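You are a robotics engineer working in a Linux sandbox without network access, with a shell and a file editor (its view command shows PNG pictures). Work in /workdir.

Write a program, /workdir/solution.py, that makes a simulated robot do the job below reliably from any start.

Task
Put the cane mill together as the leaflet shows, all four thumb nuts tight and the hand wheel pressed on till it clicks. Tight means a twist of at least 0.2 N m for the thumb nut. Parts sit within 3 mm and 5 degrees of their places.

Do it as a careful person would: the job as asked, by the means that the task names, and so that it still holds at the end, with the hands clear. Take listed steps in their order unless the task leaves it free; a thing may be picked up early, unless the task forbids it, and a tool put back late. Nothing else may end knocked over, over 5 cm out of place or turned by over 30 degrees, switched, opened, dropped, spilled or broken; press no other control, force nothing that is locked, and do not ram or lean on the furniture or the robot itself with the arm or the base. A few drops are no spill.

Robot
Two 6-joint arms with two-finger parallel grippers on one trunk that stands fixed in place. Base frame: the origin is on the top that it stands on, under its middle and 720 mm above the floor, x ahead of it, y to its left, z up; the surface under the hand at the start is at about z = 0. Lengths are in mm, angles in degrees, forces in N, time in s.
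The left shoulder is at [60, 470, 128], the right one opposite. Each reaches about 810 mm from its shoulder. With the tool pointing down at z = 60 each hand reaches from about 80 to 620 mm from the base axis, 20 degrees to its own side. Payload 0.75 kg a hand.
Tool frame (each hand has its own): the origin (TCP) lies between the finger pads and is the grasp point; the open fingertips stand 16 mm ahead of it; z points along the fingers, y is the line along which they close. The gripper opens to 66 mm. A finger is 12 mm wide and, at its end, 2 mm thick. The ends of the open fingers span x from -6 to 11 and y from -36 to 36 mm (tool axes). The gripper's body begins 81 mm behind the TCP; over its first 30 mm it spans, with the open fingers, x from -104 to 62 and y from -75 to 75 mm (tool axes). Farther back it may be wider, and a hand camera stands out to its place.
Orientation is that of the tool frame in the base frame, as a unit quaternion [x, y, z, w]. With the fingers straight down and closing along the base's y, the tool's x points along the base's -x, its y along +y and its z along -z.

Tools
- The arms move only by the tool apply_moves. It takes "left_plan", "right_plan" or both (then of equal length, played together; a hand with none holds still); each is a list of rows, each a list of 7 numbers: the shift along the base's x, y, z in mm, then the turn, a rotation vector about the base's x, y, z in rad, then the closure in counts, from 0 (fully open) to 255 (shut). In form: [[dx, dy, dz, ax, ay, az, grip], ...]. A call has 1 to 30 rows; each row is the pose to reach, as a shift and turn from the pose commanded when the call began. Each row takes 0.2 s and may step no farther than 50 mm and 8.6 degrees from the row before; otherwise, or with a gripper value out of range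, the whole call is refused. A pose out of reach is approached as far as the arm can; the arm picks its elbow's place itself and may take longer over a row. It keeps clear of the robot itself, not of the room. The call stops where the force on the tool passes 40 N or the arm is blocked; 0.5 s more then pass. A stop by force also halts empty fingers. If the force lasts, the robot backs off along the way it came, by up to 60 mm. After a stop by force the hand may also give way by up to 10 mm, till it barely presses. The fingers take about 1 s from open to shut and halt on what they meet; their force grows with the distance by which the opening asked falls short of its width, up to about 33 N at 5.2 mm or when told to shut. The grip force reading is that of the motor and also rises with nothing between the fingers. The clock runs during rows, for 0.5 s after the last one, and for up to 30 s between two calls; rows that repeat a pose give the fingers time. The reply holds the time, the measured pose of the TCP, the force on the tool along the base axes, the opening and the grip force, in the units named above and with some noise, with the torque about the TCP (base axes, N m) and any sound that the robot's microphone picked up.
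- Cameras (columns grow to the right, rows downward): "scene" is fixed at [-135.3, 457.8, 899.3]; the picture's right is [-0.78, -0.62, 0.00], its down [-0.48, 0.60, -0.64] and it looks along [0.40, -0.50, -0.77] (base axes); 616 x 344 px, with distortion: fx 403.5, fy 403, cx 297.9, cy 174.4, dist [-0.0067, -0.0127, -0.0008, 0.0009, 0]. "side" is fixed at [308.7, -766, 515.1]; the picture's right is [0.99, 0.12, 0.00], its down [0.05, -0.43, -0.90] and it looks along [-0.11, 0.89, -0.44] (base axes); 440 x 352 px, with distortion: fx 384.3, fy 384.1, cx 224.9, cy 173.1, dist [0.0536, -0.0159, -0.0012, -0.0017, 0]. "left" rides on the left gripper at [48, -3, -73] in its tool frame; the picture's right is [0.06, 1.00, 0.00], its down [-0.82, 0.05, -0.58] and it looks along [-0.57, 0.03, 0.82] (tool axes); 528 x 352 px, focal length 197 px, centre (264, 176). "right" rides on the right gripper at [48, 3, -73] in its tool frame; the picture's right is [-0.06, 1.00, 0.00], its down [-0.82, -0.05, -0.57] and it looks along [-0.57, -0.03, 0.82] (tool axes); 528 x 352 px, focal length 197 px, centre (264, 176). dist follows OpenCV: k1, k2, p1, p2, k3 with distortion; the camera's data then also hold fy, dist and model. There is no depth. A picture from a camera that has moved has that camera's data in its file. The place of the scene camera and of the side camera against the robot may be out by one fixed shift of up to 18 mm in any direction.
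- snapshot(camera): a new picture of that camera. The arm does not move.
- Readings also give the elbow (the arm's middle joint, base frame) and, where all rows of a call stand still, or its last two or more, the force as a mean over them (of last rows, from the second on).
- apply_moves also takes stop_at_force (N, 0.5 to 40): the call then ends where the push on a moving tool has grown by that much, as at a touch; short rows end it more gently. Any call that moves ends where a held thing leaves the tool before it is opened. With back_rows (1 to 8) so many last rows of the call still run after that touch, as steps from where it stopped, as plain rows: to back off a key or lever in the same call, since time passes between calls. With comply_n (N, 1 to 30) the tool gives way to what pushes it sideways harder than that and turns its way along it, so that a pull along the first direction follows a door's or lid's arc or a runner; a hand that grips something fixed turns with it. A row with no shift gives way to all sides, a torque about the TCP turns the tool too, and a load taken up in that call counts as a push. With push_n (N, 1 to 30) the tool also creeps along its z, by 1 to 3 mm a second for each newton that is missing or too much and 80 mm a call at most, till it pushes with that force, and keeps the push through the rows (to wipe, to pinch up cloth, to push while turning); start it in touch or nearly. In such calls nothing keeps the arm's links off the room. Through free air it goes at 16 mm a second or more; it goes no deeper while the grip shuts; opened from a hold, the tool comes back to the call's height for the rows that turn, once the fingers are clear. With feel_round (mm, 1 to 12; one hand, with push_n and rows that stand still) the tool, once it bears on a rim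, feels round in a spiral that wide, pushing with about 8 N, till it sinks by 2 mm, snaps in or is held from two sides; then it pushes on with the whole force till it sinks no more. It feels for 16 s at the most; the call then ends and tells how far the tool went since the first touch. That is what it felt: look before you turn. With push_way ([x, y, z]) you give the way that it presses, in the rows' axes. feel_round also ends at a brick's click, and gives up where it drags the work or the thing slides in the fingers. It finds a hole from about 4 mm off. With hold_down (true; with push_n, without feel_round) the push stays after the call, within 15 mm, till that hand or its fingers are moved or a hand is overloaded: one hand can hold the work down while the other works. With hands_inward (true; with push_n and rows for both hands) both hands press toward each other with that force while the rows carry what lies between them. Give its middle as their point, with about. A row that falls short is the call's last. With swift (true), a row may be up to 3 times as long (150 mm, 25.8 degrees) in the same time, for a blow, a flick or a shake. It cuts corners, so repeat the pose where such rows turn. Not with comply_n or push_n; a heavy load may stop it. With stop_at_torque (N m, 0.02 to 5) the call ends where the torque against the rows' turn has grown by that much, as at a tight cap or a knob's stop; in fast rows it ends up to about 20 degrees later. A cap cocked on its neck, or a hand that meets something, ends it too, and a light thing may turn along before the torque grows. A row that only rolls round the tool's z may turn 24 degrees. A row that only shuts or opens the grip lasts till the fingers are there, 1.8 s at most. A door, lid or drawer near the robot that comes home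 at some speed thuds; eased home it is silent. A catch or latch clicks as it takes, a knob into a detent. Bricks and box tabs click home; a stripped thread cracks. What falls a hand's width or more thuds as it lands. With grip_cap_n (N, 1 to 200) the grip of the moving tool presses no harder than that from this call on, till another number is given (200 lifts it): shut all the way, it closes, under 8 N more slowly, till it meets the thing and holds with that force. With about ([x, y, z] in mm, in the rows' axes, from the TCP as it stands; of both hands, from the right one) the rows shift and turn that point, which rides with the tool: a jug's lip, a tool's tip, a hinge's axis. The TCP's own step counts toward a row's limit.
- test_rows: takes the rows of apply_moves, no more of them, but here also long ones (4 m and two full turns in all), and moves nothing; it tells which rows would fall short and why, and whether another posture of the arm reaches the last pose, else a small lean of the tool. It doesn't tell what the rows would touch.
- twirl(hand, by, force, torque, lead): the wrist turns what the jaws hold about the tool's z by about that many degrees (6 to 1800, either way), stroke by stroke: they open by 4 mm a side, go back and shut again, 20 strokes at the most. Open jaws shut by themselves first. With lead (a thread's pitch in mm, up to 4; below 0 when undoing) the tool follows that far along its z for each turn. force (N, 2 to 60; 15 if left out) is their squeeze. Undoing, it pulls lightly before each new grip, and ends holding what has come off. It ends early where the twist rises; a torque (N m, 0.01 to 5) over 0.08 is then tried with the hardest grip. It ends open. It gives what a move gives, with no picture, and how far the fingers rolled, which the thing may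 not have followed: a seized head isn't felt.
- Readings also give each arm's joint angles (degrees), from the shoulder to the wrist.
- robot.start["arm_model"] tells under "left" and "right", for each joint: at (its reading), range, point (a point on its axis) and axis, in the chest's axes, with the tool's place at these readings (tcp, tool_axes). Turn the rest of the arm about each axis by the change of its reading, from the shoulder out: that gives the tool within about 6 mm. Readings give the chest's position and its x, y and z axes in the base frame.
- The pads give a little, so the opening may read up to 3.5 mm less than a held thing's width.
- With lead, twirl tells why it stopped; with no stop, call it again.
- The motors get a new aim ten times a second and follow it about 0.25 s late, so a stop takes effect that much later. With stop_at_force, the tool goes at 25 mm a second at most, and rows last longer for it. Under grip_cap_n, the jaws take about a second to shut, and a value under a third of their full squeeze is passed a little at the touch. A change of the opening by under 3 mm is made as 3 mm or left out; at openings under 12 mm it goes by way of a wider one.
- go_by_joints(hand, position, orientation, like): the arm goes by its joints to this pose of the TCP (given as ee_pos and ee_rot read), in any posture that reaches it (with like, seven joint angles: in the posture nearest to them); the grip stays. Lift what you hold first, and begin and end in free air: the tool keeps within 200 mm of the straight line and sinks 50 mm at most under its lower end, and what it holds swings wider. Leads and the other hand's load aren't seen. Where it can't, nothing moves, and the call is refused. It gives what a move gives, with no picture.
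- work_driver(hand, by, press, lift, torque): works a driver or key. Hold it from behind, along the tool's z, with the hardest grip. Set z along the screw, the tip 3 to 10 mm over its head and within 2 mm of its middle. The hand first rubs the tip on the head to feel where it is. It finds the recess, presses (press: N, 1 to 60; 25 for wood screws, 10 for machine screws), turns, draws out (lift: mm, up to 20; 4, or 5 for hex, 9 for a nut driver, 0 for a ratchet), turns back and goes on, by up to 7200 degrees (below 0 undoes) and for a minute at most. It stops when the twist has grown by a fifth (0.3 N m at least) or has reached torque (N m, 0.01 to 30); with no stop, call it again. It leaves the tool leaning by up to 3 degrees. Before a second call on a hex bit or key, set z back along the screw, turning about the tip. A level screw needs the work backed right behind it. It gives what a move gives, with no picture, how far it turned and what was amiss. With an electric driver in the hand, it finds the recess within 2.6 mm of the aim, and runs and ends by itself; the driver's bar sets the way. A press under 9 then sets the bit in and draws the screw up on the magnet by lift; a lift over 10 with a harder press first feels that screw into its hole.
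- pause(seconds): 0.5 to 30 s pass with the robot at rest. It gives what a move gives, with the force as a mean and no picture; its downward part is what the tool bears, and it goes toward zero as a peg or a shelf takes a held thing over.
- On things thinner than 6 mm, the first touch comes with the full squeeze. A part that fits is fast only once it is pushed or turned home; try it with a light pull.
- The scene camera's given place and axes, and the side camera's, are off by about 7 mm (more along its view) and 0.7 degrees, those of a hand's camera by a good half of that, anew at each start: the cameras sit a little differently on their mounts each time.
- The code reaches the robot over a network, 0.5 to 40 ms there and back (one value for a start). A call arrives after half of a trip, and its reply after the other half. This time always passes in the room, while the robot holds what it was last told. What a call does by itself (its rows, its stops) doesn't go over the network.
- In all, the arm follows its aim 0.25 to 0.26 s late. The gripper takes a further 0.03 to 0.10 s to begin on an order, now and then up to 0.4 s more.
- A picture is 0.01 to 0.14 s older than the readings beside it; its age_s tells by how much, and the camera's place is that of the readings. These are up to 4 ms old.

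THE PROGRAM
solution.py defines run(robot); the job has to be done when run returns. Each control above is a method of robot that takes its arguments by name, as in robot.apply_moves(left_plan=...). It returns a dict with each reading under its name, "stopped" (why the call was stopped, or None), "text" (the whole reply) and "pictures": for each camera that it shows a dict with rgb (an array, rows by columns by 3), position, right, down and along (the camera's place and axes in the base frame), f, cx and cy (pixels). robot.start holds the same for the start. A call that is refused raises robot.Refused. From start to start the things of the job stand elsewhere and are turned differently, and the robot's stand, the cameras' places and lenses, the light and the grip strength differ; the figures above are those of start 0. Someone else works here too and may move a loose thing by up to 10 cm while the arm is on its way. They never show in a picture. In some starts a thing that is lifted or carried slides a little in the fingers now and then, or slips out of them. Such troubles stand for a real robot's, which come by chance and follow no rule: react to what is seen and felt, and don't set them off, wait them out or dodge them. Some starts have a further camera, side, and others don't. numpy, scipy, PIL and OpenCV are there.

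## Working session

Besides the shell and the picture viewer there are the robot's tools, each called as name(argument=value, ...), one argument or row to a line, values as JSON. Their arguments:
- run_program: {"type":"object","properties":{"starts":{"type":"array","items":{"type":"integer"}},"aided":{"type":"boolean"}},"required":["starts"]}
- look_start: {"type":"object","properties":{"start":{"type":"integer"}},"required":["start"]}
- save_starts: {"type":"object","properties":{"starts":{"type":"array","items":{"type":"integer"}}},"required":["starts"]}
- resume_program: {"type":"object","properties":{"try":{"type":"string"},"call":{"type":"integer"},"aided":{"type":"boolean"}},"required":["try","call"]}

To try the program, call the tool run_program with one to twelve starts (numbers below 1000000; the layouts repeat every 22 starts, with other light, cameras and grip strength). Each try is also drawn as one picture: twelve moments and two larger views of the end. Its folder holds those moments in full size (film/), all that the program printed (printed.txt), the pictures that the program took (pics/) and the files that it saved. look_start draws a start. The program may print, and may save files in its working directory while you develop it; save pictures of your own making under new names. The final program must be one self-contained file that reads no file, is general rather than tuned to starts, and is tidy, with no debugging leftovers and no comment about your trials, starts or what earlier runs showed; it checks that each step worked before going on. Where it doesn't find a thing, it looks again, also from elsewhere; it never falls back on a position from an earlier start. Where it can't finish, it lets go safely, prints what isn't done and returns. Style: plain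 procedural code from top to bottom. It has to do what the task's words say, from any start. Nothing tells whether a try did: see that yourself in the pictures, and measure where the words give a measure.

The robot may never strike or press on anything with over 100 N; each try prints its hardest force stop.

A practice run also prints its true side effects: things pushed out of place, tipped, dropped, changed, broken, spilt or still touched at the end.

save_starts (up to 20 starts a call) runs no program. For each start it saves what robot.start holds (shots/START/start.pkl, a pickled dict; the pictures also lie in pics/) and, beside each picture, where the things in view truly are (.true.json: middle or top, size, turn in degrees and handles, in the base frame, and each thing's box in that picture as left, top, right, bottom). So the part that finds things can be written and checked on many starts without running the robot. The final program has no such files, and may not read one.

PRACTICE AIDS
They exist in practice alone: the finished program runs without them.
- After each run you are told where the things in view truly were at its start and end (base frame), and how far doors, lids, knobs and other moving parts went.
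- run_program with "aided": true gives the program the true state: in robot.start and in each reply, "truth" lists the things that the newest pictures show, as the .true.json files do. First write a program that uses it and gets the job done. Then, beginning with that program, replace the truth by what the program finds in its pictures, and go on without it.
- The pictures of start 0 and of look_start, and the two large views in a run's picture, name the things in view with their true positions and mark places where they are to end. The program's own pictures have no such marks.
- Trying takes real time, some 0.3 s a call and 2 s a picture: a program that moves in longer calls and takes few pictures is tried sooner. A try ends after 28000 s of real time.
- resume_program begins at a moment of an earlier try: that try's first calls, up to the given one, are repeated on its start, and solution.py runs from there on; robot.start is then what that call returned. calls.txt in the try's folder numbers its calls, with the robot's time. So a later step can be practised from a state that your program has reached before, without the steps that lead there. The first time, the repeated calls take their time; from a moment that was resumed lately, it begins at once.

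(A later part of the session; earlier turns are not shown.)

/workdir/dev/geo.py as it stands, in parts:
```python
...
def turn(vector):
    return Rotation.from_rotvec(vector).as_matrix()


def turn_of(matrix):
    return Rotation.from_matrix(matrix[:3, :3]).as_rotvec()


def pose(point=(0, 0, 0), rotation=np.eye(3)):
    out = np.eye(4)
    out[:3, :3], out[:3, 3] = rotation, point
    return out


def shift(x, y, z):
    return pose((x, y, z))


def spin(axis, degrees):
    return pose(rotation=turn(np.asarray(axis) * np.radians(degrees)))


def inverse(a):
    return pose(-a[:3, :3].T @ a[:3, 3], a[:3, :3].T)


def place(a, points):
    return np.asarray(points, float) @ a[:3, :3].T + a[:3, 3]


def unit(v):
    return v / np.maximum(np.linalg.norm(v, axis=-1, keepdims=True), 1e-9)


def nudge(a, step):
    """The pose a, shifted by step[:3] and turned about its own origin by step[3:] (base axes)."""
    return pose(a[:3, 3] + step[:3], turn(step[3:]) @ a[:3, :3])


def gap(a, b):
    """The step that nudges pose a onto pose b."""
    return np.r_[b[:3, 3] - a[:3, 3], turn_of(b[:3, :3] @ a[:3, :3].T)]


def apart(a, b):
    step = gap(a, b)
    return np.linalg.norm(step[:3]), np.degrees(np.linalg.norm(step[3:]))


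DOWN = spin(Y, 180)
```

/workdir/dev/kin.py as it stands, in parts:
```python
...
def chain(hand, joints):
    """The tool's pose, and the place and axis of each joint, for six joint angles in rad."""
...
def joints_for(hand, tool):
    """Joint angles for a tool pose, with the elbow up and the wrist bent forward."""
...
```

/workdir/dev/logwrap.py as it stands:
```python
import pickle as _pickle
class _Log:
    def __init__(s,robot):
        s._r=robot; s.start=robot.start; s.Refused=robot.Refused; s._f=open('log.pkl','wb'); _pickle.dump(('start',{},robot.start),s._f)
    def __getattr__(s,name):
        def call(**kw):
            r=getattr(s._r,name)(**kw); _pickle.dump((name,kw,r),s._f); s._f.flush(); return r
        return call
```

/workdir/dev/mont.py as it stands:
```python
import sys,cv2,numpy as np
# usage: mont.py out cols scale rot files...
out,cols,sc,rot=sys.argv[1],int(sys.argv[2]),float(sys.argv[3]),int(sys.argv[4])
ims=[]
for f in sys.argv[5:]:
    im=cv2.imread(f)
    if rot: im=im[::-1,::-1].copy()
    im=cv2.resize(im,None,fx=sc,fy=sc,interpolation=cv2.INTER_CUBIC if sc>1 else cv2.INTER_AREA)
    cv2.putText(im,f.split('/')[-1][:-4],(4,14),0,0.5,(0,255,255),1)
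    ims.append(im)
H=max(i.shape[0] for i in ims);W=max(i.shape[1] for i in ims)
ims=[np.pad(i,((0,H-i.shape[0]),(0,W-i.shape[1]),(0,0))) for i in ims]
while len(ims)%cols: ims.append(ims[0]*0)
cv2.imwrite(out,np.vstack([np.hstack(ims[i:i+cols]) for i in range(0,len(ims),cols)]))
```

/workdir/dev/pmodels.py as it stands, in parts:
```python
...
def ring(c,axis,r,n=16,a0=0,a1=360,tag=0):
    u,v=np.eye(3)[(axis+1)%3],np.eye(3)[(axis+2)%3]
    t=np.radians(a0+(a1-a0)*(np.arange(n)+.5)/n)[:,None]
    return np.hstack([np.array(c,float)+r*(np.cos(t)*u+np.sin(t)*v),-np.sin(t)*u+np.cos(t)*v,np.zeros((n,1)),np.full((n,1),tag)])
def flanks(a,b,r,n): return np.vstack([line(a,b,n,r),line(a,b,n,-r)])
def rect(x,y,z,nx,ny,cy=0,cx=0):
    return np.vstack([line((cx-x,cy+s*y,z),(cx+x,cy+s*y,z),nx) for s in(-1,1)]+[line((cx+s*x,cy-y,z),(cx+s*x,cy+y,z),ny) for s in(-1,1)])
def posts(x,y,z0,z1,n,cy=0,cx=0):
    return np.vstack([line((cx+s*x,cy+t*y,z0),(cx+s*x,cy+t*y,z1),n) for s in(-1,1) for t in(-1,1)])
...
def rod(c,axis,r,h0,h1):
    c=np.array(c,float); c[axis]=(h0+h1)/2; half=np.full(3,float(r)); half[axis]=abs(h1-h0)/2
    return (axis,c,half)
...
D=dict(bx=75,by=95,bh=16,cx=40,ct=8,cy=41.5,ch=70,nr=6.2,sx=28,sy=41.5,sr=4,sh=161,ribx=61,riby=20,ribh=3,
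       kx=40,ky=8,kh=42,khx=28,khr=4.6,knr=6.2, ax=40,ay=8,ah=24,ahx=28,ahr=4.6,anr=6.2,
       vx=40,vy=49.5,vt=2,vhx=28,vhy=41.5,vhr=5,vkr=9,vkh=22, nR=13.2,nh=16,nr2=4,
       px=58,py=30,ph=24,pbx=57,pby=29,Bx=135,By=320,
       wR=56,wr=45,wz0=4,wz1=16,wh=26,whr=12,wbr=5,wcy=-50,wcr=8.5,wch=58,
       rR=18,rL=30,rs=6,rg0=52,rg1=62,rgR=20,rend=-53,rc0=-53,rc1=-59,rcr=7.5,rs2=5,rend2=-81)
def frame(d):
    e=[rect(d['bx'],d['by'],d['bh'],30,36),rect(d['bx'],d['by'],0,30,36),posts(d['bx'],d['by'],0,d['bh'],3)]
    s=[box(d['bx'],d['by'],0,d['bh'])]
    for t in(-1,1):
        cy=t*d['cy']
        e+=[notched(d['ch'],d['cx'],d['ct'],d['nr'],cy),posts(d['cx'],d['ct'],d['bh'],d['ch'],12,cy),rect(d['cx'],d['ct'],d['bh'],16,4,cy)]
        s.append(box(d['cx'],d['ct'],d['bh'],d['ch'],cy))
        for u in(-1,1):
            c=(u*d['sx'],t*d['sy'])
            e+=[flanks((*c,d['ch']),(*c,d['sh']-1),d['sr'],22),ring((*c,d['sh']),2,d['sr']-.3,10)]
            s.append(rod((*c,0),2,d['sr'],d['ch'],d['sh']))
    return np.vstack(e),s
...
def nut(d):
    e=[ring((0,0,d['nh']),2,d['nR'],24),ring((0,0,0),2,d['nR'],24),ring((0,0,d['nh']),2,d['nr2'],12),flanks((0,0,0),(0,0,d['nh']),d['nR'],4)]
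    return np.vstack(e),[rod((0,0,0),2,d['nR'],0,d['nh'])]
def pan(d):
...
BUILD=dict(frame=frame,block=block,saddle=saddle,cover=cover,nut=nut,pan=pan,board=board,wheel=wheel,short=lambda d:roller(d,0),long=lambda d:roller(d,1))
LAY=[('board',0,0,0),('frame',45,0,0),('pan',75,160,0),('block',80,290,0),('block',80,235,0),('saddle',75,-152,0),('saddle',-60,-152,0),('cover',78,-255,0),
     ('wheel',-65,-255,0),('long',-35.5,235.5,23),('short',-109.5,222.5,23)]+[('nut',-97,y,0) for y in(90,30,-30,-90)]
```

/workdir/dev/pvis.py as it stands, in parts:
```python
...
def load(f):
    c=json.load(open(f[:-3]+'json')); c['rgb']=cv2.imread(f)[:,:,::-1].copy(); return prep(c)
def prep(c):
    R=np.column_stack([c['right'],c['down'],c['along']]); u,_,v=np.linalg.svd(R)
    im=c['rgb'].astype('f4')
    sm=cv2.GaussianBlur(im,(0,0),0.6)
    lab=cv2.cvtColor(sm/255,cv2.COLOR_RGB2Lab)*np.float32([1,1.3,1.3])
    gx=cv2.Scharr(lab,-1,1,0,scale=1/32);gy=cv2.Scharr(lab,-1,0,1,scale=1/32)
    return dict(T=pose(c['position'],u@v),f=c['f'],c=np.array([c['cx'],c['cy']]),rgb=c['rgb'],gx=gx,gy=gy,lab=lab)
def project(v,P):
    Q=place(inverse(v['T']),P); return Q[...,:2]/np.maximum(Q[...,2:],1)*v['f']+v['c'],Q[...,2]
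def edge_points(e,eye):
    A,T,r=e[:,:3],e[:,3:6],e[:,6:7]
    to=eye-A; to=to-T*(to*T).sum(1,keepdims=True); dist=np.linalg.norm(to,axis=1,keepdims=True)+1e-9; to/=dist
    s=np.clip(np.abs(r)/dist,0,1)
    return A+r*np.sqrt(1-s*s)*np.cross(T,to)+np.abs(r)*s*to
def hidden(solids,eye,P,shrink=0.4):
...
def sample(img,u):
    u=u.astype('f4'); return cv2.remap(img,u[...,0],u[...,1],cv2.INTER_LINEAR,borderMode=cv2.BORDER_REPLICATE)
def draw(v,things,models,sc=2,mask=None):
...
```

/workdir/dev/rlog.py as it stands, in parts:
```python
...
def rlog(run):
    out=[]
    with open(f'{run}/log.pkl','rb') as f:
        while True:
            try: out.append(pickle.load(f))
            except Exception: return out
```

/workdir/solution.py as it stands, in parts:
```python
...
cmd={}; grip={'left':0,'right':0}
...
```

```bash
cd /workdir; cat >> dev/pvis.py <<'E'
def finger_mask(v):
    L=cv2.GaussianBlur(v['lab'][...,0],(0,0),1); C=np.hypot(v['lab'][...,1],v['lab'][...,2])
    m=((L<24)&(C<16)).astype('u1'); m=cv2.morphologyEx(m,cv2.MORPH_OPEN,np.ones((5,5)))
    n,lab=cv2.connectedComponents(m); keep=np.unique(np.r_[lab[-1],lab[200:,0],lab[200:,-1]]); keep=keep[keep>0]
    return cv2.dilate(np.isin(lab,keep).astype('u1'),np.ones((7,7)))
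def visible(v,things,M,i):
    k,T=things[i]; eye=v['T'][:3,3]; e=M[k][0]
    P=place(T,edge_points(e,place(inverse(T),eye))); u,z=project(v,P)
    H,W=v['rgb'].shape[:2]
    ok=(z>15)&(u[:,0]>3)&(u[:,0]<W-4)&(u[:,1]>3)&(u[:,1]<H-4)
    idx=np.flatnonzero(ok)
    if 'mask' in v: idx=idx[v['mask'][u[idx,1].round().astype(int),u[idx,0].round().astype(int)]==0]
    for k2,T2 in things:
        if len(idx): I=inverse(T2); idx=idx[~hidden(M[k2][1],place(I,eye),place(I,P[idx]))]
    u2,_=project(v,P[idx]+e[idx,3:6]@T[:3,:3].T*.5); t=u2-u[idx]; ln=np.linalg.norm(t,axis=1)
    good=ln>0.25*.5*v['f']/z[idx]; idx=idx[good]; t=unit(t[good])
    return idx,P[idx],u[idx],np.c_[-t[:,1],t[:,0]]
def peaks(v,u,n,reach,K=5):
    k=np.arange(-reach,reach+.01,.5); t=np.c_[n[:,1],-n[:,0]]
    gn=gt=0
    for s in(-1,0,1):
        U=u[:,None]+k[None,:,None]*n[:,None]+s*t[:,None]
        gx,gy=sample(v['gx'],U),sample(v['gy'],U)
        gn=gn+gx*n[:,None,:1]+gy*n[:,None,1:]; gt=gt+gx*t[:,None,:1]+gy*t[:,None,1:]
    m=np.linalg.norm(gn,axis=2)/3; mt=np.linalg.norm(gt,axis=2)/3
    a,b,c=m[:,:-2],m[:,1:-1],m[:,2:]
    good=(b>a)&(b>=c)&(mt[:,1:-1]<.6*b)
    at=k[1:-1]+.25*(a-c)/np.minimum(a-2*b+c,-1e-6)
    s=np.where(good,b*b/(b*b+2.5**2)*(1+b/40),0)
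    o=np.argsort(-s,1)[:,:K]
    return np.take_along_axis(np.where(good,at,0),o,1),np.take_along_axis(s,o,1)
def soft(at,s,d,sigma):
    r=at-d[:,None]; w=s*np.exp(-.5*(r/sigma)**2); W=w.sum(1)
    return (w*r).sum(1)/(W+1e-12),W/(W+.25)
def jac_point(v,P,n):
    Q=place(inverse(v['T']),P); g=np.c_[n,-(n*Q[:,:2]).sum(1)/Q[:,2]]*(v['f']/Q[:,2:])
    return g@v['T'][:3,:3].T
def edge_maps(v,spread):
    out=[]
    for a in np.arange(8)*np.pi/8:
        n=np.cos(a)*v['gx']+np.sin(a)*v['gy']; t=np.cos(a)*v['gy']-np.sin(a)*v['gx']
        m=np.maximum(np.linalg.norm(n,axis=2)-1.5*np.linalg.norm(t,axis=2),0).astype('f4')
        m=m*m/(m*m+9); m=cv2.dilate(m,cv2.getStructuringElement(cv2.MORPH_ELLIPSE,(2*spread+1,)*2))
        m=cv2.GaussianBlur(m,(0,0),spread*.6); out.append(m-cv2.blur(m,(31,31))*.7)
    return np.array(out)
def fit_cam(v,things,M,schedule=((10,(5,3,2)),(5,(2,1.4,1)),(3,(1,.7)))):
    for reach,sigmas in schedule:
        vs=[visible(v,things,M,i) for i in range(len(things))]
        P,u,n=[np.vstack([a[j] for a in vs]) for j in(1,2,3)]
        at,s=peaks(v,u,n,reach)
        for sg in sigmas:
            for _ in range(4):
                d=((project(v,P)[0]-u)*n).sum(1); r,w=soft(at,s,d,sg)
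                g=jac_point(v,P,n); J=-np.hstack([g,np.cross(P-v['T'][:3,3],g)])
                v['T']=nudge(v['T'],np.linalg.solve(J.T@(J*w[:,None])+np.diag([.05]*3+[500]*3),J.T@(w*r))*1.3)
    return w.mean(),len(w)
def coarse(v,things,M,pivot):
    vs=[visible(v,things,M,i) for i in range(len(things))]
    P,u,n=[np.vstack([a[j] for a in vs]) for j in(1,2,3)]
    st=max(1,len(P)//500); P,n=P[::st],n[::st]
    E=edge_maps(v,3)*(v['mask']==0); b=np.round(np.arctan2(n[:,1],n[:,0])/(np.pi/8)).astype(int)%8
    g=np.radians(np.arange(-8,8.1,1.)); G=np.stack(np.meshgrid(g,g,g[::2],indexing='ij'),-1).reshape(-1,3)@v['T'][:3,:3].T
    Rm=turn(G); Q=np.einsum('gji,pj->gpi',Rm,P-pivot)+pivot
    U=project(v,Q)[0].round().astype(int); H,W=v['mask'].shape
    sc=E[b,U[...,1].clip(0,H-1),U[...,0].clip(0,W-1)].mean(1)
    T0=v['T']; res=[]
    for _ in range(4):
        i=sc.argmax(); v['T']=pose(pivot-Rm[i]@pivot,Rm[i])@T0
        q=fit_cam(v,things,M); res.append((q,v['T'])); sc[np.linalg.norm(G-G[i],axis=1)<np.radians(2.5)]=-9
    q,v['T']=max(res,key=lambda r:r[0][0]); return q
E
cat > /tmp/o.py <<'E'
import sys; sys.path.insert(0,'dev')
from pvis import *; from pmodels import *; from rlog import *
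import pickle,time
np.set_printoptions(suppress=True,precision=1,linewidth=150)
M={k:f(D) for k,f in BUILD.items()}
B=shift(222,0,12)@spin(Z,-3.7)
things=[(k,B@shift(x,y,z)) for k,x,y,z in LAY]
L=rlog('runs/006_start0'); out=[]
for i,(n,kw,r) in enumerate(L[:82]):
    if n!='snapshot': continue
    h=kw['camera']; v=prep(r['pictures'][h]); v['mask']=finger_mask(v); T0=v['T']; p=L[i-1][2]
    tcp=np.array(p[h+'_ee_pos']); t=time.time()
    q=coarse(v,things,M,tcp); E=v['T']@inverse(T0)
    print(i,h,tcp,'q %.2f %d'%q,'dp',place(E,tcp)-tcp,'dr',np.degrees(turn_of(E)),'%.1f'%(time.time()-t))
    out.append((i,h,v['T']))
    cv2.imwrite(f'/tmp/f{i:03d}.png',draw(v,things,M,1.7))
pickle.dump(out,open('/tmp/cams.pkl','wb'))
E
python3 /tmp/o.py
```

```text
4 left [201.2 230.3 156.3] q 0.56 692 dp [-1.4 -0.7 -2.2] dr [ 2.3 -0.8 -3.2] 1.4
6 left [200.  232.5 153. ] q 0.50 554 dp [-1.3 -2.8 -1.7] dr [ 2.1 -0.4 -3.4] 1.0
8 left [198.  233.2 152.1] q 0.52 502 dp [ 0.9 -2.4  0.2] dr [ 0.9 -0.1 -3.4] 0.9
10 left [199.1 229.8 151.5] q 0.55 690 dp [-1.3 -0.4 -2.2] dr [ 2.3 -0.9 -3. ] 1.3
12 left [199.5 230.7 152.2] q 0.50 1061 dp [ 0.7  1.  -0.9] dr [ 2.  -0.3 -3. ] 1.3
14 left [199.1 231.2 152.2] q 0.52 1741 dp [ 3.1  3.1 -0.8] dr [ 1.  -0.5 -3.2] 1.7
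16 left [198.2 232.7 152.2] q 0.50 852 dp [ 4.   2.  -0.5] dr [ 0.8 -0.7 -3.2] 1.7
18 left [262.1 173.2 130. ] q 0.52 1312 dp [ 3.4  3.1 -1. ] dr [ 1.  -0.2 -3.2] 1.5
20 left [264.3 160.2 118.7] q 0.50 938 dp [ 0.8  0.9 -3.5] dr [ 1.  -1.6 -3.1] 1.5
22 left [200.9 161.3 119.9] q 0.48 1021 dp [ 0.9  0.9 -3.3] dr [ 1.7 -1.8 -2.9] 1.2
24 left [201.7 150.2 111.3] q 0.48 1025 dp [ 2.6 -0.9 -2.4] dr [ 2.1 -2.2 -2.3] 1.3
28 left [263.8 108.  219.8] q 0.62 1570 dp [ 3.2  5.8 -2.5] dr [ 0.3 -0.1 -2.8] 1.3
30 left [242.9  65.7 213.3] q 0.56 1270 dp [-2.6  2.9 -2.1] dr [ 0.6 -0.9 -3.1] 1.4
32 left [212.5  47.9 213. ] q 0.58 1492 dp [-0.6  2.6 -1.9] dr [ 0.5 -0.4 -3. ] 1.5
34 left [249.   48.3 209.3] q 0.57 1256 dp [-3.   3.2 -2.5] dr [ 0.5 -1.1 -3.1] 1.1
38 left [305.  259.8 113.1] q 0.66 382 dp [-3.2  1.6 -0.8] dr [ 1.2 -0.8 -3.4] 0.6
40 left [289.  305.8  98.2] q 0.58 784 dp [-0.1  3.1 -1.5] dr [ 1.6 -0.4 -3.3] 1.0
42 left [277.7 237.4  96.5] q 0.64 359 dp [-0.6 -0.3 -1.2] dr [ 1.9 -0.5 -3.1] 0.6
44 left [282.3 188.1  96.8] q 0.62 355 dp [-2.   0.7 -3.3] dr [ 1.9 -1.  -3.1] 0.6
46 left [196.1 257.3  98.2] q 0.59 549 dp [-1.9  2.1 -1.7] dr [ 1.  -0.8 -3.8] 0.9
48 left [137.1 260.2  99.2] q 0.56 694 dp [-0.6  0.5 -0.4] dr [ 1.4 -0.5 -3.3] 0.7
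50 left [162.5 304.1 106.7] q 0.51 1167 dp [ 3.3  3.5 -0.9] dr [ 0.9 -0.3 -3.4] 1.0
52 left [174.1 227.8 103.3] q 0.50 359 dp [-0.7 -1.7 -1.1] dr [ 0.8 -0.5 -3.3] 0.5
54 left [167.9 238.4 106.1] q 0.51 511 dp [-0.6 -0.8 -1.6] dr [ 1.5 -0.8 -3.4] 0.7
56 left [165.9 134.1  89. ] q 0.47 698 dp [ 0.8  2.7 -0.8] dr [ 1.4  0.7 -3.3] 1.1
60 right [ 198.2 -212.6  158.5] q 0.62 857 dp [-2.5  9.8  0.4] dr [ 2.9  5.4 -2.9] 1.5
62 right [ 196.8 -212.5  153.8] q 0.64 642 dp [-1.9  4.3 -0.6] dr [ 3.2  5.5 -3.3] 1.1
64 right [ 196.5 -212.9  153.2] q 0.63 589 dp [-6.6 -1.2  0.3] dr [ 4.2  4.8 -3.1] 0.9
66 right [ 197.5 -209.2  153.8] q 0.60 848 dp [-2.5  9.4  0.3] dr [ 3.   5.5 -3. ] 1.4
68 right [ 196.5 -211.2  153.9] q 0.57 1070 dp [-5.9 10.9  1. ] dr [ 3.4  5.1 -3. ] 1.4
70 right [ 195.2 -213.1  154.3] q 0.56 1619 dp [-11.9  10.1   1.9] dr [ 3.5  4.4 -3. ] 1.8
72 right [ 196.6 -213.2  153.5] q 0.59 1164 dp [-16.1   6.9   2.3] dr [ 3.6  3.8 -3.1] 1.7
74 right [ 260.2 -183.2  133.1] q 0.55 1288 dp [-8.7  9.8  1.1] dr [ 4.   3.9 -3.3] 1.3
76 right [ 263.3 -168.8  122. ] q 0.40 1090 dp [ 2.9 -7.4 11.7] dr [ 3.9  2.4 -4.7] 1.6
78 right [ 199.5 -170.2  132.1] q 0.51 1164 dp [-0.1  7.3  5.1] dr [ 2.9  5.1 -3.7] 1.7
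80 right [ 198.6 -147.3  129.3] q 0.49 1034 dp [1.9 1.7 0.8] dr [ 2.   6.1 -4. ] 1.5
```

```bash
cd /workdir; python3 dev/mont.py /tmp/m.png 2 1 0 /tmp/f018.png /tmp/f020.png /tmp/f024.png /tmp/f028.png /tmp/f046.png /tmp/f050.png
```

```text
(no output)
```

View /tmp/m.png

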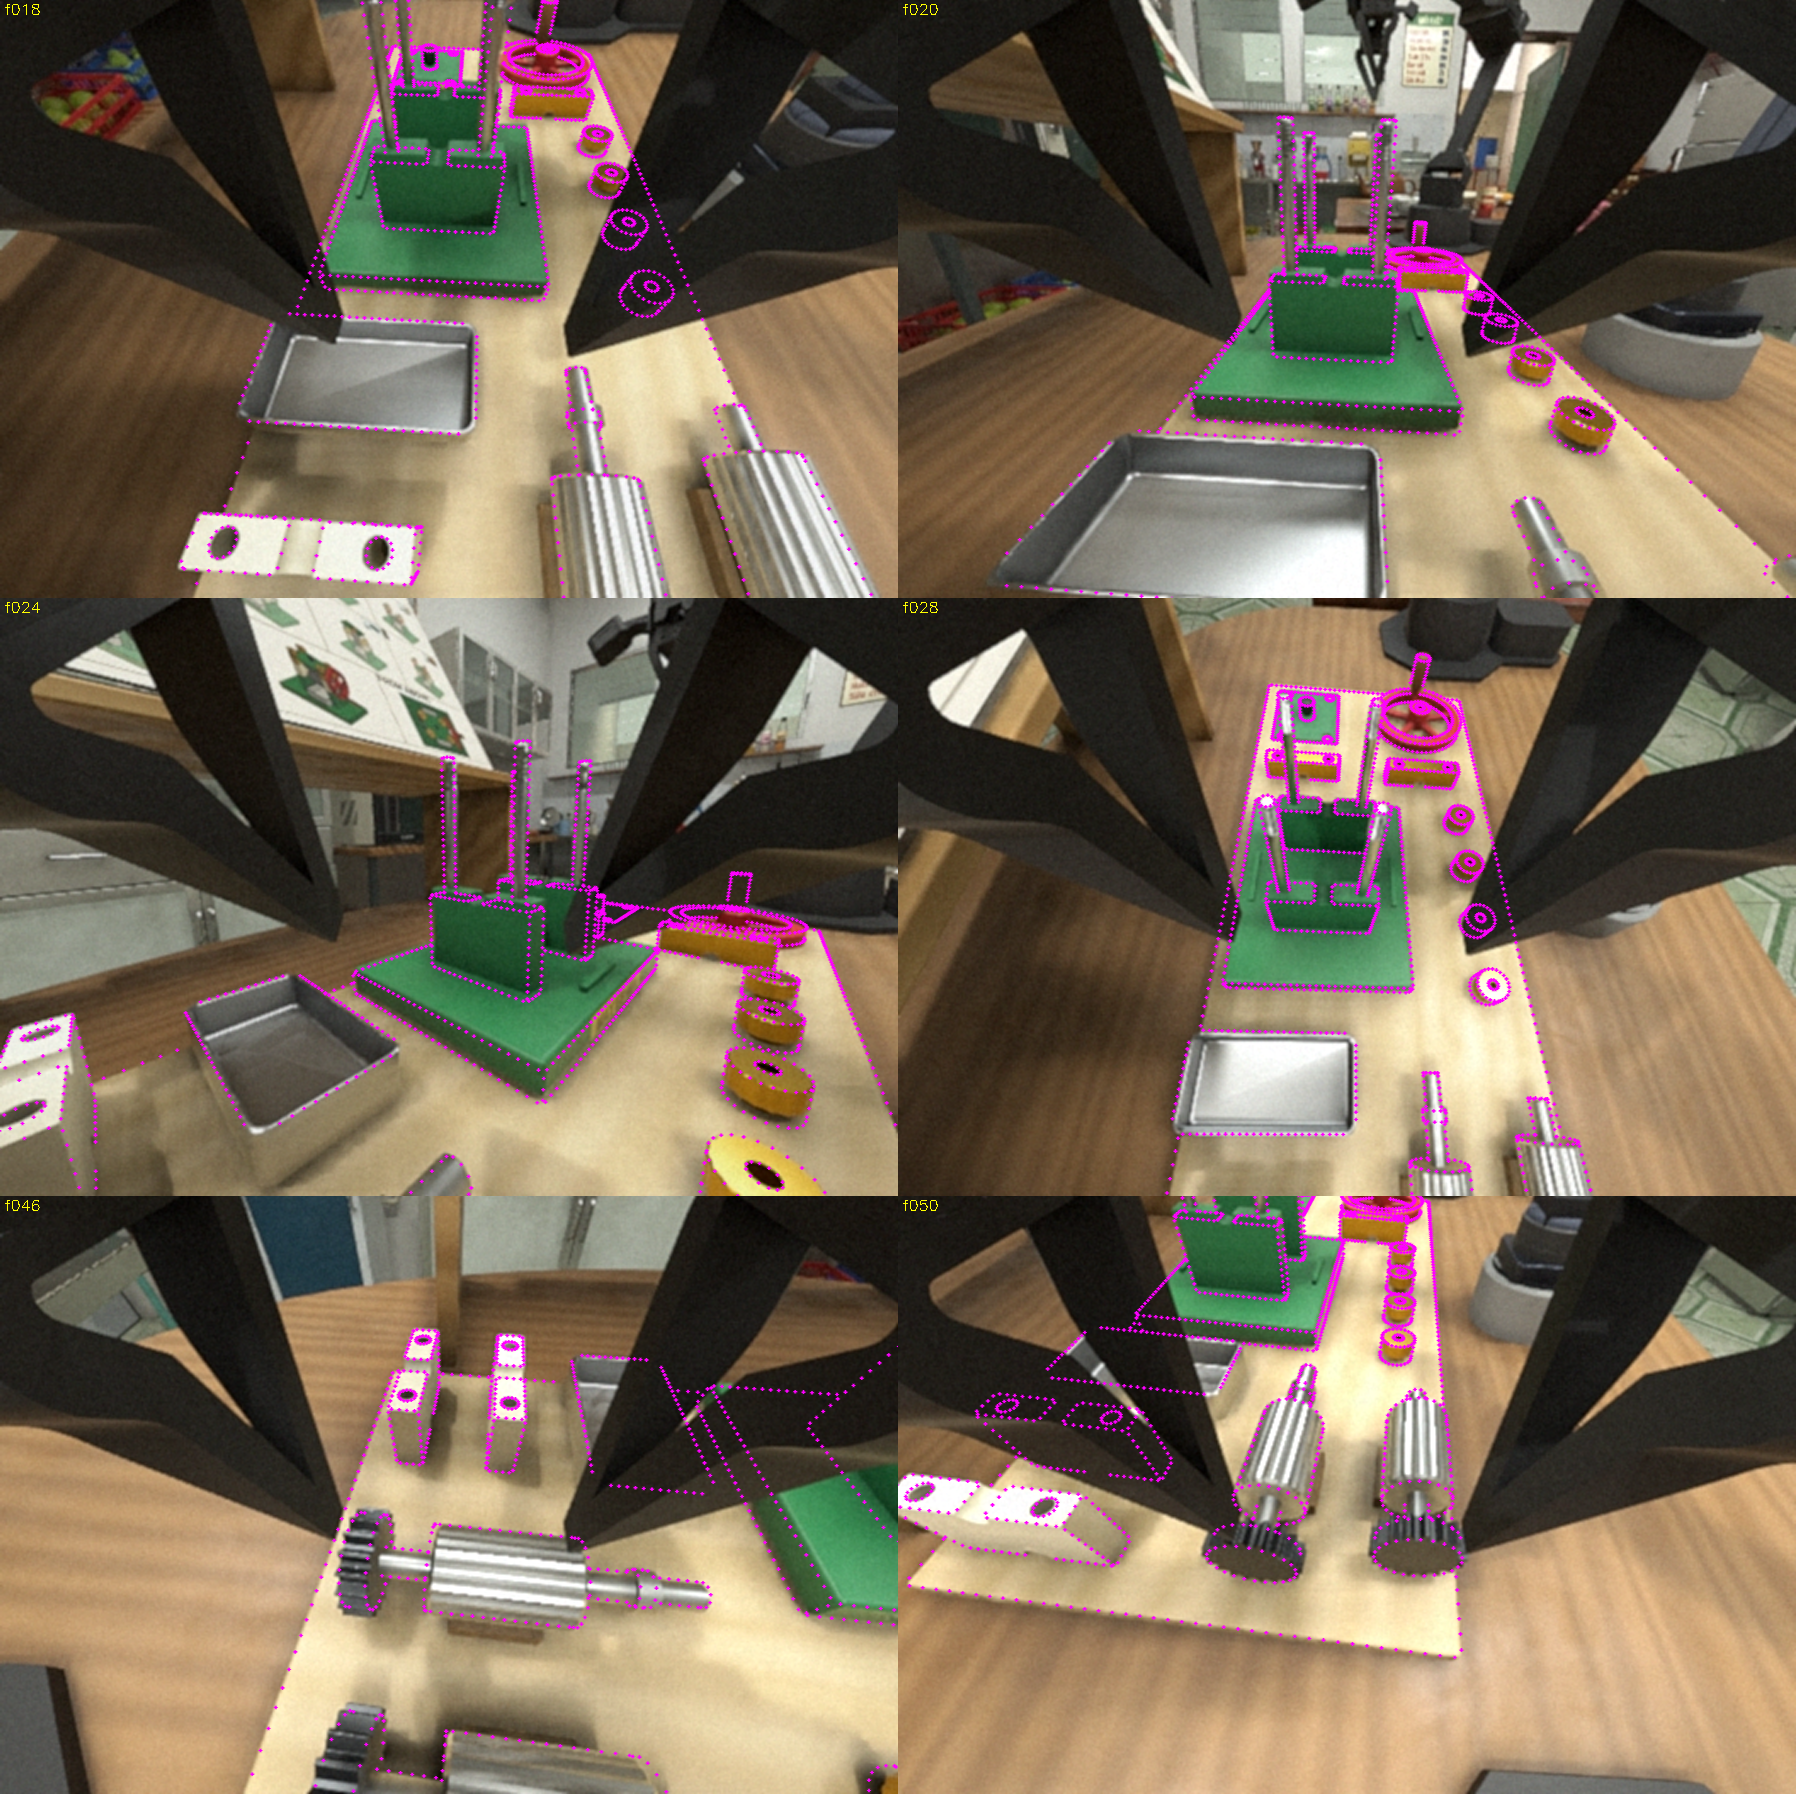

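```bash
cd /workdir; python3 - <<'E'
import re
s=open('dev/pmodels.py').read()
s=s.replace("""    e=[ring((0,0,d['nh']),2,d['nR'],24),ring((0,0,0),2,d['nR'],24),ring((0,0,d['nh']),2,d['nr2'],12),flanks((0,0,0),(0,0,d['nh']),d['nR'],4)]
    return np.vstack(e),[rod((0,0,0),2,d['nR'],0,d['nh'])]""","""    e=[ring((0,0,d['nh']),2,d['nR'],24),ring((0,0,d['nz']),2,d['nR'],24),ring((0,0,d['nh']),2,d['nr2'],12),flanks((0,0,d['nz']),(0,0,d['nh']),d['nR'],4),ring((0,0,0),2,d['nc'],16)]
    return np.vstack(e),[rod((0,0,0),2,d['nR'],d['nz'],d['nh']),rod((0,0,0),2,d['nc'],0,d['nz'])]""")
s=s.replace("nr2=4,","nr2=4,nz=6,nc=9,bx0=75,by0=95,bz0=0.5,st=3.5,")
s=s.replace("rect(d['bx'],d['by'],0,30,36),posts(d['bx'],d['by'],0,d['bh'],3)","rect(d['bx0'],d['by0'],d['bz0'],30,36)").replace("d['sr']-.3","d['st']")
open('dev/pmodels.py','w').write(s)
E
cat > dev/ba.py <<'E'
import sys; sys.path.insert(0,'dev')
from pvis import *; from pmodels import *; from rlog import *
import pickle,time,glob
np.set_printoptions(suppress=True,precision=2,linewidth=150)
def ba(views,things,D,fixed,free6=(),sched=((5,(2.5,1.8)),(4,(1.5,1.2)),(3,(1,.8,.7)),(3,(.7,.7)))):
    keys=[k for k in D if k not in fixed]; nk=len(keys); nt=len(things); nv=len(views); N=nk+6*nt+6*nv
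    for reach,sigmas in sched:
        M={k:f(D) for k,f in BUILD.items()}; obs=[]
        for vi,v in enumerate(views):
            for ti in range(nt):
                idx,P,u,n=visible(v,things,M,ti)
                if len(idx)<4: continue
                near=np.linalg.norm(P-v['T'][:3,3],axis=1)<(330 if things[ti][0] not in('board','frame') else 900)
                if near.sum()<4: continue
                idx,u,n=idx[near],u[near],n[near]
                obs.append((vi,ti,idx,u,n)+peaks(v,u,n,reach))
        for sg in sigmas:
            M={k:f(D) for k,f in BUILD.items()}; dM={}
            for j,key in enumerate(keys):
                D2=dict(D); D2[key]+=.01
                for k,f in BUILD.items():
                    e=f(D2)[0]
                    if np.abs(e-M[k][0]).max()>1e-9: dM.setdefault(k,[]).append((j,e))
            H=np.zeros((N,N)); g=np.zeros(N); ws=[]
            for vi,ti,idx,u,n,at,s in obs:
                v=views[vi];k,T=things[ti]; eye=place(inverse(T),v['T'][:3,3]); Pl=edge_points(M[k][0][idx],eye); P=place(T,Pl)
                d=((project(v,P)[0]-u)*n).sum(1); r,w=soft(at,s,d,sg); gp=jac_point(v,P,n); ws.append(np.c_[w,r])
                J=[-gp,-np.cross(P-v['T'][:3,3],gp),gp,np.cross(P-T[:3,3],gp)]
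                cols=list(nk+6*nt+6*vi+np.arange(6))+list(nk+6*ti+np.arange(6))
                for j,e in dM.get(k,[]): J.append((((edge_points(e[idx],eye)-Pl)/.01)@T[:3,:3].T*gp).sum(1)[:,None]); cols.append(j)
                J=np.hstack(J); H[np.ix_(cols,cols)]+=J.T@(J*w[:,None]); g[cols]+=J.T@(w*r)
            pr=np.r_[np.ones(nk)*.3,np.concatenate([[1e9]*6 if k=='board' else ([.1,.1,.1,1e3,1e9,1e3] if k in('long','short') else [.1,.1,1e9,1e9,1e9,1e9 if k=='nut' else 1e3]) for k,_ in things]),np.tile([.05]*3+[500]*3,nv)]
            C=np.linalg.inv(H+np.diag(pr)); x=C@g*1.4
            for j,key in enumerate(keys): D[key]+=x[j]
            for ti in range(nt): things[ti]=(things[ti][0],nudge(things[ti][1],x[nk+6*ti:nk+6*ti+6]))
            for vi,v in enumerate(views): v['T']=nudge(v['T'],x[nk+6*nt+6*vi:][:6])
            ws=np.vstack(ws)
        print(reach,'w',ws[:,0].mean().round(3),'rms',np.sqrt((ws[:,0]*ws[:,1]**2).sum()/ws[:,0].sum()).round(3))
    print(' '.join(f'{k}={D[k]:.2f}({np.sqrt(C[j,j])*.4:.2f})' for j,k in enumerate(keys)))
if __name__=='__main__':
    M={k:f(D) for k,f in BUILD.items()}
    B=shift(222,0,12)@spin(Z,-3.7)
    things=[(k,B@shift(x,y,z)) for k,x,y,z in LAY]
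    L=rlog('runs/006_start0'); views=[]
    for i,h,T in pickle.load(open('/tmp/cams.pkl','rb')):
        if i==76: continue
        v=prep(L[i][2]['pictures'][h]); v['mask']=finger_mask(v); v['T0']=v['T']; v['T']=T; v['id']=('006',i,h); views.append(v)
    for f in '041_left 045_left 048_left 051_left 055_left 060_right 063_right 066_right 070_right'.split():
        v=load(f'runs/004_start0/pics/{f}.png'); v['mask']=finger_mask(v); v['T0']=v['T']; v['id']=('004',f,f[4:])
        print(f,coarse(v,things,M,place(v['T'],(0,0,87)))); views.append(v)
    ba(views,things,D,('Bx','By','ribx','riby','ribh'))
    ba(views,things,D,('Bx','By','ribx','riby','ribh'),sched=((3,(1,.8,.7)),(3,(.7,.7,.7)),(3,(.7,.7,.7))))
    for k,T in things: A=inverse(B)@T; print(k,A[:3,3],np.degrees(turn_of(A)))
    M={k:f(D) for k,f in BUILD.items()}
    for v in views: cv2.imwrite(f"/tmp/g{v['id'][0]}_{v['id'][1]}.png",draw(v,things,M,3))
    pickle.dump((D,things,[(v['id'],v['T0'],v['T']) for v in views]),open('dev/ba0.pkl','wb'))
E
time python3 dev/ba.py
```

```text
041_left (np.float64(0.5410015082056654), 730)
045_left (np.float64(0.6785396991682207), 401)
048_left (np.float64(0.6003144765251418), 359)
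051_left (np.float64(0.4895678571914268), 715)
055_left (np.float64(0.5759112617024996), 1149)
060_right (np.float64(0.6634925654557094), 339)
063_right (np.float64(0.6212100158175701), 906)
066_right (np.float64(0.6124145619233144), 881)
070_right (np.float64(0.6075541143666698), 1133)
5 w 0.742 rms 0.69
4 w 0.726 rms 0.545
3 w 0.681 rms 0.431
3 w 0.683 rms 0.423
bx=74.76(0.02) by=94.81(0.02) bh=19.46(0.04) cx=39.77(0.02) ct=7.71(0.02) cy=39.88(0.02) ch=75.16(0.03) nr=6.62(0.04) sx=27.06(0.01) sy=40.01(0.02) sr=3.80(0.01) sh=162.11(0.04) kx=40.02(0.02) ky=8.08(0.01) kh=42.44(0.03) khx=27.02(0.02) khr=4.33(0.01) knr=6.59(0.03) ax=39.61(0.02) ay=7.77(0.01) ah=24.00(0.05) ahx=27.03(0.02) ahr=4.35(0.02) anr=6.23(0.73) vx=40.41(0.03) vy=49.65(0.03) vt=3.35(0.09) vhx=27.23(0.04) vhy=40.06(0.04) vhr=4.72(0.02) vkr=8.35(0.03) vkh=21.26(0.12) nR=12.83(0.01) nh=16.42(0.04) nr2=3.49(0.02) nz=5.78(0.05) nc=6.45(0.07) bx0=73.23(0.73) by0=93.63(0.73) bz0=1.14(0.73) st=3.11(0.03) px=58.19(0.03) py=29.41(0.02) ph=22.41(0.04) pbx=56.00(0.73) pby=29.24(0.03) wR=55.93(0.03) wr=44.78(0.02) wz0=2.43(0.11) wz1=13.24(0.08) wh=24.73(0.10) whr=13.94(0.03) wbr=5.79(0.03) wcy=-49.94(0.07) wcr=8.25(0.03) wch=56.22(0.17) rR=18.80(0.01) rL=27.70(0.02) rs=5.37(0.02) rg0=51.09(0.03) rg1=62.51(0.03) rgR=21.34(0.03) rend=-51.91(0.06) rc0=-51.56(0.06) rc1=-59.77(0.08) rcr=8.54(0.03) rs2=5.29(0.02) rend2=-79.36(0.05)
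3 w 0.686 rms 0.419
3 w 0.687 rms 0.414
3 w 0.687 rms 0.413
bx=74.76(0.02) by=94.82(0.02) bh=19.46(0.04) cx=39.77(0.02) ct=7.71(0.02) cy=39.88(0.02) ch=75.18(0.03) nr=6.61(0.04) sx=27.06(0.01) sy=40.01(0.02) sr=3.80(0.01) sh=162.13(0.04) kx=40.01(0.02) ky=8.07(0.01) kh=42.45(0.03) khx=27.02(0.02) khr=4.32(0.01) knr=6.59(0.03) ax=39.61(0.02) ay=7.77(0.01) ah=24.02(0.05) ahx=27.03(0.02) ahr=4.35(0.02) anr=6.23(0.73) vx=40.43(0.03) vy=49.66(0.03) vt=3.33(0.09) vhx=27.24(0.04) vhy=40.07(0.04) vhr=4.72(0.02) vkr=8.35(0.03) vkh=21.25(0.12) nR=12.83(0.01) nh=16.44(0.04) nr2=3.50(0.02) nz=5.80(0.05) nc=5.28(0.09) bx0=73.23(0.73) by0=93.63(0.73) bz0=1.14(0.73) st=3.10(0.03) px=58.22(0.03) py=29.39(0.02) ph=22.30(0.04) pbx=56.00(0.73) pby=29.28(0.03) wR=55.92(0.03) wr=44.79(0.02) wz0=2.43(0.11) wz1=13.27(0.08) wh=24.75(0.10) whr=13.94(0.03) wbr=5.79(0.03) wcy=-49.94(0.07) wcr=8.28(0.03) wch=56.12(0.17) rR=18.93(0.01) rL=27.59(0.02) rs=5.84(0.02) rg0=51.21(0.03) rg1=62.41(0.03) rgR=21.78(0.03) rend=-51.76(0.06) rc0=-51.57(0.06) rc1=-59.81(0.08) rcr=8.67(0.03) rs2=5.49(0.03) rend2=-79.36(0.05)
board [ 0.  0. -0.] [-0.01  0.01  0.  ]
frame [44.93  0.04  0.  ] [-0.    0.   -0.06]
pan [ 76.82 159.78   0.  ] [-0.   -0.    0.26]
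block [ 80.19 290.29   0.  ] [ 0.   -0.    0.08]
block [ 80.14 235.15   0.  ] [-0.   -0.    0.02]
saddle [  75.04 -152.11    0.  ] [0.   0.   0.04]
saddle [ -60.16 -152.11    0.  ] [ 0.   -0.    0.01]
cover [  78.   -255.43    0.  ] [-0.   -0.   -0.06]
wheel [ -65.16 -255.3    -0.  ] [ 0.   -0.    0.14]
long [-35.46 234.35  23.54] [-0.14 -0.01  0.05]
short [-109.48  221.89   23.56] [ 0.43  0.03 -0.17]
nut [-97.04  89.98   0.  ] [ 0. -0. -0.]
nut [-97.14  29.89  -0.  ] [-0.  0.  0.]
nut [-97.15 -30.13   0.  ] [-0. -0. -0.]
nut [-97.23 -90.12  -0.  ] [-0. -0. -0.]
real	0m52.180s
user	0m52.617s
sys	0m1.776s
```

```bash
cd /workdir; cat > /tmp/k2.py <<'E'
import sys; sys.path.insert(0,'dev')
from pvis import *; from kin import *; from rlog import *
import pickle,os
from scipy.optimize import least_squares
np.set_printoptions(suppress=True,precision=2,linewidth=170)
def tool(r,h): return pose(r[h+'_ee_pos'],Rotation.from_quat(r[h+'_ee_rot']).as_matrix())
for s in (0,1,2,3,4,5,6):
    st=pickle.load(open(f'shots/{s}/start.pkl','rb'))
    o=[]
    for h in('left','right'):
        m=inverse(tool(st,h))@prep(st['pictures'][h])['T']; o+=[m[:3,3],np.degrees(turn_of(m)),st['pictures'][h]['f'],st['pictures'][h]['cx'], list(st['pictures'][h].keys())[7:]]
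    print(s,*o)
D,things,V=pickle.load(open('dev/ba0.pkl','rb'))
L=rlog('runs/006_start0')
for h in('left','right'):
    S=[(i[1],T0,T) for i,T0,T in V if i[2]==h and i[0]=='006']
    ms=[inverse(tool(L[i-1][2],h))@T0 for i,T0,T in S]
    m=pose(np.mean([a[:3,3] for a in ms],0),Rotation.from_matrix([a[:3,:3] for a in ms]).mean().as_matrix()); print(h,m[:3,3],np.degrees(turn_of(m)))
    S=[(i[1],T0,T) for i,T0,T in V if i[2]==h and i[1] not in(38,44)]
    Q=[joints_for(h,T0@inverse(m)) for i,T0,T in S]
    def pred(x,q):
        t,p,a=chain(h,q)
        tau=np.array([np.cross(a[j],Z)@(1.0*(t[:3,3]-120*t[:3,2]-p[j])+(0.8*((p[2]+p[3])/2-p[j]) if j<3 else 0)+(0.8*((p[1]+p[2])/2-p[j]) if j<2 else 0)) for j in range(6)])/1000
        T=chain(h,q+np.radians(x[:6]+x[18:24]*tau))[0]
        return nudge(np.eye(4),np.r_[x[12:15],np.radians(x[15:18])])@T@nudge(np.eye(4),np.r_[x[6:9],np.radians(x[9:12])])@m
    for name,sig in(('joints+mount',[5]*6+[5]*3+[1]*3+[1e-3]*6+[1e-3]*6),('+base',[5]*6+[5]*3+[1]*3+[5]*3+[1]*3+[1e-3]*6),('+flex',[5]*6+[5]*3+[1]*3+[5]*3+[1]*3+[5]*6)):
        def res(x): return np.r_[np.concatenate([gap(pred(x,q),T)*[1,1,1,200,200,200] for q,(i,T0,T) in zip(Q,S)]),x/np.array(sig)]
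        x=least_squares(res,np.zeros(24)).x; R=res(x)[:-24].reshape(-1,6)*[1,1,1,.286,.286,.286]
        print(name,'rms',np.sqrt((R**2).mean(0)),'\n  dq',x[:6],'mount',x[6:12],'base',x[12:18],'flex',x[18:])
    for (i,_,_),r in zip(S,R): print('   ',i,r)
E
python3 /tmp/k2.py
```

```text
0 [ 47.91  -2.46 -72.37] [-28.11 -26.41  83.66] 197.0 264.0 ['age_s', 'rgb'] [ 47.37   2.85 -72.94] [-26.88 -28.56  90.18] 197.0 264.0 ['age_s', 'rgb']
1 [ 47.87  -2.08 -72.37] [-28.18 -26.45  83.72] 197.0 264.0 ['age_s', 'rgb'] [ 47.7    2.86 -73.  ] [-27.04 -28.54  90.27] 197.0 264.0 ['age_s', 'rgb']
2 [ 47.54  -3.56 -71.99] [-28.07 -26.56  83.53] 197.0 264.0 ['age_s', 'rgb'] [ 47.63   3.45 -72.8 ] [-26.83 -28.64  90.11] 197.0 264.0 ['age_s', 'rgb']
3 [ 47.25  -3.2  -72.48] [-28.2  -26.34  83.58] 197.0 264.0 ['age_s', 'rgb'] [ 48.05   2.91 -73.1 ] [-26.94 -28.49  90.2 ] 197.0 264.0 ['age_s', 'rgb']
4 [ 48.2   -3.73 -72.1 ] [-28.12 -26.52  83.64] 197.0 264.0 ['age_s', 'rgb'] [ 47.65   3.42 -72.81] [-26.87 -28.65  90.14] 197.0 264.0 ['age_s', 'rgb']
5 [ 47.96  -2.32 -72.17] [-28.09 -26.53  83.65] 197.0 264.0 ['age_s', 'rgb'] [ 47.85   2.22 -72.79] [-26.82 -28.63  90.14] 197.0 264.0 ['age_s', 'rgb']
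6 [ 47.55  -3.91 -72.3 ] [-28.1  -26.45  83.56] 197.0 264.0 ['age_s', 'rgb'] [ 47.84   3.42 -72.81] [-26.84 -28.46  90.12] 197.0 264.0 ['age_s', 'rgb']
left [ 48.02  -2.69 -72.53] [-28.08 -26.49  83.68]
joints+mount rms [0.67 0.5  0.49 0.09 0.15 0.09] 
  dq [-0.24  0.41 -0.63  0.94  0.81  2.65] mount [ 2.86  0.98  1.53 -0.18  0.04  0.11] base [ 0. -0.  0.  0.  0. -0.] flex [-0. -0. -0.  0. -0.  0.]
+base rms [0.59 0.5  0.5  0.09 0.14 0.08] 
  dq [-0.25  0.19 -0.42  0.85  0.68  2.57] mount [ 3.    0.94  2.23 -0.18  0.01  0.1 ] base [ 0.34  0.41 -0.01  0.18  0.01 -0.1 ] flex [-0. -0. -0.  0. -0.  0.]
+flex rms [0.6  0.48 0.52 0.09 0.13 0.08] 
  dq [-0.25  0.36 -0.57  0.83  0.63  2.58] mount [ 2.96  0.93  2.41 -0.18  0.01  0.1 ] base [ 0.33  0.64  0.5   0.17 -0.01 -0.09] flex [ 0.   -0.18  0.34  1.44 -0.2   0.  ]
    4 [ 0.66 -0.51  0.61  0.14  0.17 -0.  ]
    6 [ 0.58  1.17  0.65 -0.25  0.23 -0.25]
    8 [-0.97 -0.09 -0.23  0.01 -0.23 -0.19]
    10 [ 0.71 -0.46  0.44  0.15  0.06  0.11]
    12 [-0.15 -0.03 -0.42 -0.06 -0.05 -0.01]
    14 [ 0.12 -0.03 -0.45 -0.08 -0.01  0.06]
    16 [-0.11 -0.31  0.34  0.08 -0.08 -0.01]
    18 [-0.02  0.3  -0.13 -0.1  -0.03  0.02]
    20 [ 0.    0.12 -0.33 -0.07  0.05  0.04]
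    22 [ 0.1  -0.06 -0.36 -0.04  0.03 -0.05]
    24 [ 0.23 -0.13 -0.43  0.04  0.11 -0.02]
    28 [ 0.17 -0.    0.55  0.08 -0.05  0.02]
    30 [-0.19 -0.34  0.09 -0.02 -0.15 -0.  ]
    32 [-0.06 -0.37 -0.33 -0.03 -0.14 -0.04]
    34 [-0.2  -0.05 -0.4  -0.03 -0.16  0.01]
    40 [-0.46  0.32 -0.31 -0.08  0.02  0.06]
    42 [ 0.44 -0.73  0.74  0.12  0.28  0.13]
    46 [ 0.25 -0.78  0.14  0.12  0.13  0.07]
    48 [ 0.08  0.03 -0.01 -0.06 -0.01 -0.04]
    50 [-0.02 -0.28 -0.17  0.03  0.13  0.06]
    52 [ 0.79 -0.43 -0.01  0.1   0.16  0.13]
    54 [ 0.15 -0.02 -0.08 -0.1  -0.09  0.06]
    56 [ 0.35  0.03 -0.23 -0.01  0.08 -0.06]
    041_left [ 0.68  0.8   1.77  0.    0.04 -0.04]
    045_left [-1.56  0.21 -0.13  0.02 -0.09  0.05]
    048_left [-0.55  1.37 -0.95 -0.01 -0.2  -0.09]
    051_left [ 0.64 -0.1  -0.23 -0.06  0.06 -0.07]
    055_left [-1.65  0.4  -0.13 -0.02 -0.18 -0.01]
right [ 47.75   2.67 -72.93] [-26.86 -28.55  90.23]
joints+mount rms [0.82 0.86 0.92 0.15 0.15 0.08] 
  dq [-1.69 -1.27  0.84  5.81 -0.96 -0.15] mount [-5.2   2.7   2.67  0.04  0.41 -0.01] base [ 0. -0.  0.  0.  0. -0.] flex [ 0.  0. -0.  0. -0.  0.]
+base rms [0.71 0.62 0.28 0.06 0.1  0.06] 
  dq [-1.08 -1.18  0.04  5.47 -0.91  0.18] mount [-5.15  2.78  3.85  0.1   0.35  0.01] base [-0.32 -4.57 -1.49 -0.39  0.65 -0.33] flex [ 0. -0. -0.  0. -0.  0.]
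+flex rms [0.7  0.6  0.3  0.06 0.1  0.06] 
  dq [-1.09 -1.18  0.56  5.49 -0.9   0.18] mount [-5.14  2.79  3.67  0.1   0.35  0.01] base [-0.3  -4.59 -1.8  -0.39  0.63 -0.32] flex [ 0.    0.   -1.31  0.26 -0.58  0.  ]
    60 [0.12 0.28 0.02 0.02 0.1  0.03]
    62 [ 0.13  0.54 -0.04 -0.04  0.01  0.  ]
    64 [ 0.21  0.15 -0.2  -0.01  0.02 -0.  ]
    66 [ 0.3   0.68 -0.08 -0.05  0.11  0.03]
    68 [0.24 0.36 0.08 0.   0.08 0.04]
    70 [-0.15  0.16 -0.02 -0.06 -0.01  0.03]
    72 [-0.63 -0.09 -0.13  0.05 -0.1  -0.02]
    74 [ 0.62 -0.42 -0.26  0.05  0.08  0.04]
    78 [-0.09  0.19 -0.09 -0.01 -0.05  0.05]
    80 [-0.35  0.39  0.17 -0.05 -0.02 -0.05]
    060_right [-1.6   0.16  0.67 -0.1  -0.32 -0.15]
    063_right [1.63 0.07 0.53 0.13 0.05 0.04]
    066_right [ 0.22 -1.43 -0.11  0.03 -0.01 -0.  ]
    070_right [-0.65 -1.23 -0.6   0.08  0.01 -0.12]
```

```bash
cd /workdir; (cat dev/geo.py; grep -v "^from geo" dev/kin.py; cat dev/logwrap.py) > solution.py; cat >> solution.py <<'E'
def tool(r,h): return pose(r[h+'_ee_pos'],Rotation.from_quat(r[h+'_ee_rot']).as_matrix())
def run(robot):
    robot=_Log(robot); cmd={h:tool(robot.start,h) for h in('left','right')}
    def go(goal,hold=0):
        n=int(max(max(1,np.ceil(apart(cmd[h],goal[h])[0]/30),np.ceil(apart(cmd[h],goal[h])[1]/8)) for h in goal))
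        plans={h+'_plan':[list(gap(cmd[h],goal[h])*min(1,i/n))+[0] for i in range(1,n+1+hold)] for h in goal}
        r=robot.apply_moves(**plans); cmd.update(goal); assert 'reach' not in r['text']; return r
    rng=np.random.default_rng(0)
    for base in ({'left':shift(260,110,230)@DOWN,'right':shift(260,-230,130)@DOWN},{'left':shift(260,230,130)@DOWN,'right':shift(260,-110,230)@DOWN}):
        go({h:shift(*base[h][:2,3],250)@DOWN for h in base}); go(base)
        q0={h:joints_for(h,base[h]) for h in base}
        for a in list(np.arange(0,1.6,.15))+list(np.arange(1.5,-1.6,-.15))+list(np.arange(-1.5,0.6,.15)):
            go({h:chain(h,q0[h]+np.radians(a)*np.array([1,1,-1,1,1,1]))[0] for h in base})
        d=np.zeros(6)
        for i in range(30):
            d=0.6*d+rng.normal(0,.8,6)
            go({h:chain(h,q0[h]+np.radians(d))[0] for h in base})
            if i%5==4:
                for k in range(3): robot.pause(seconds=1.0)
E
```

```text
(no output)
```

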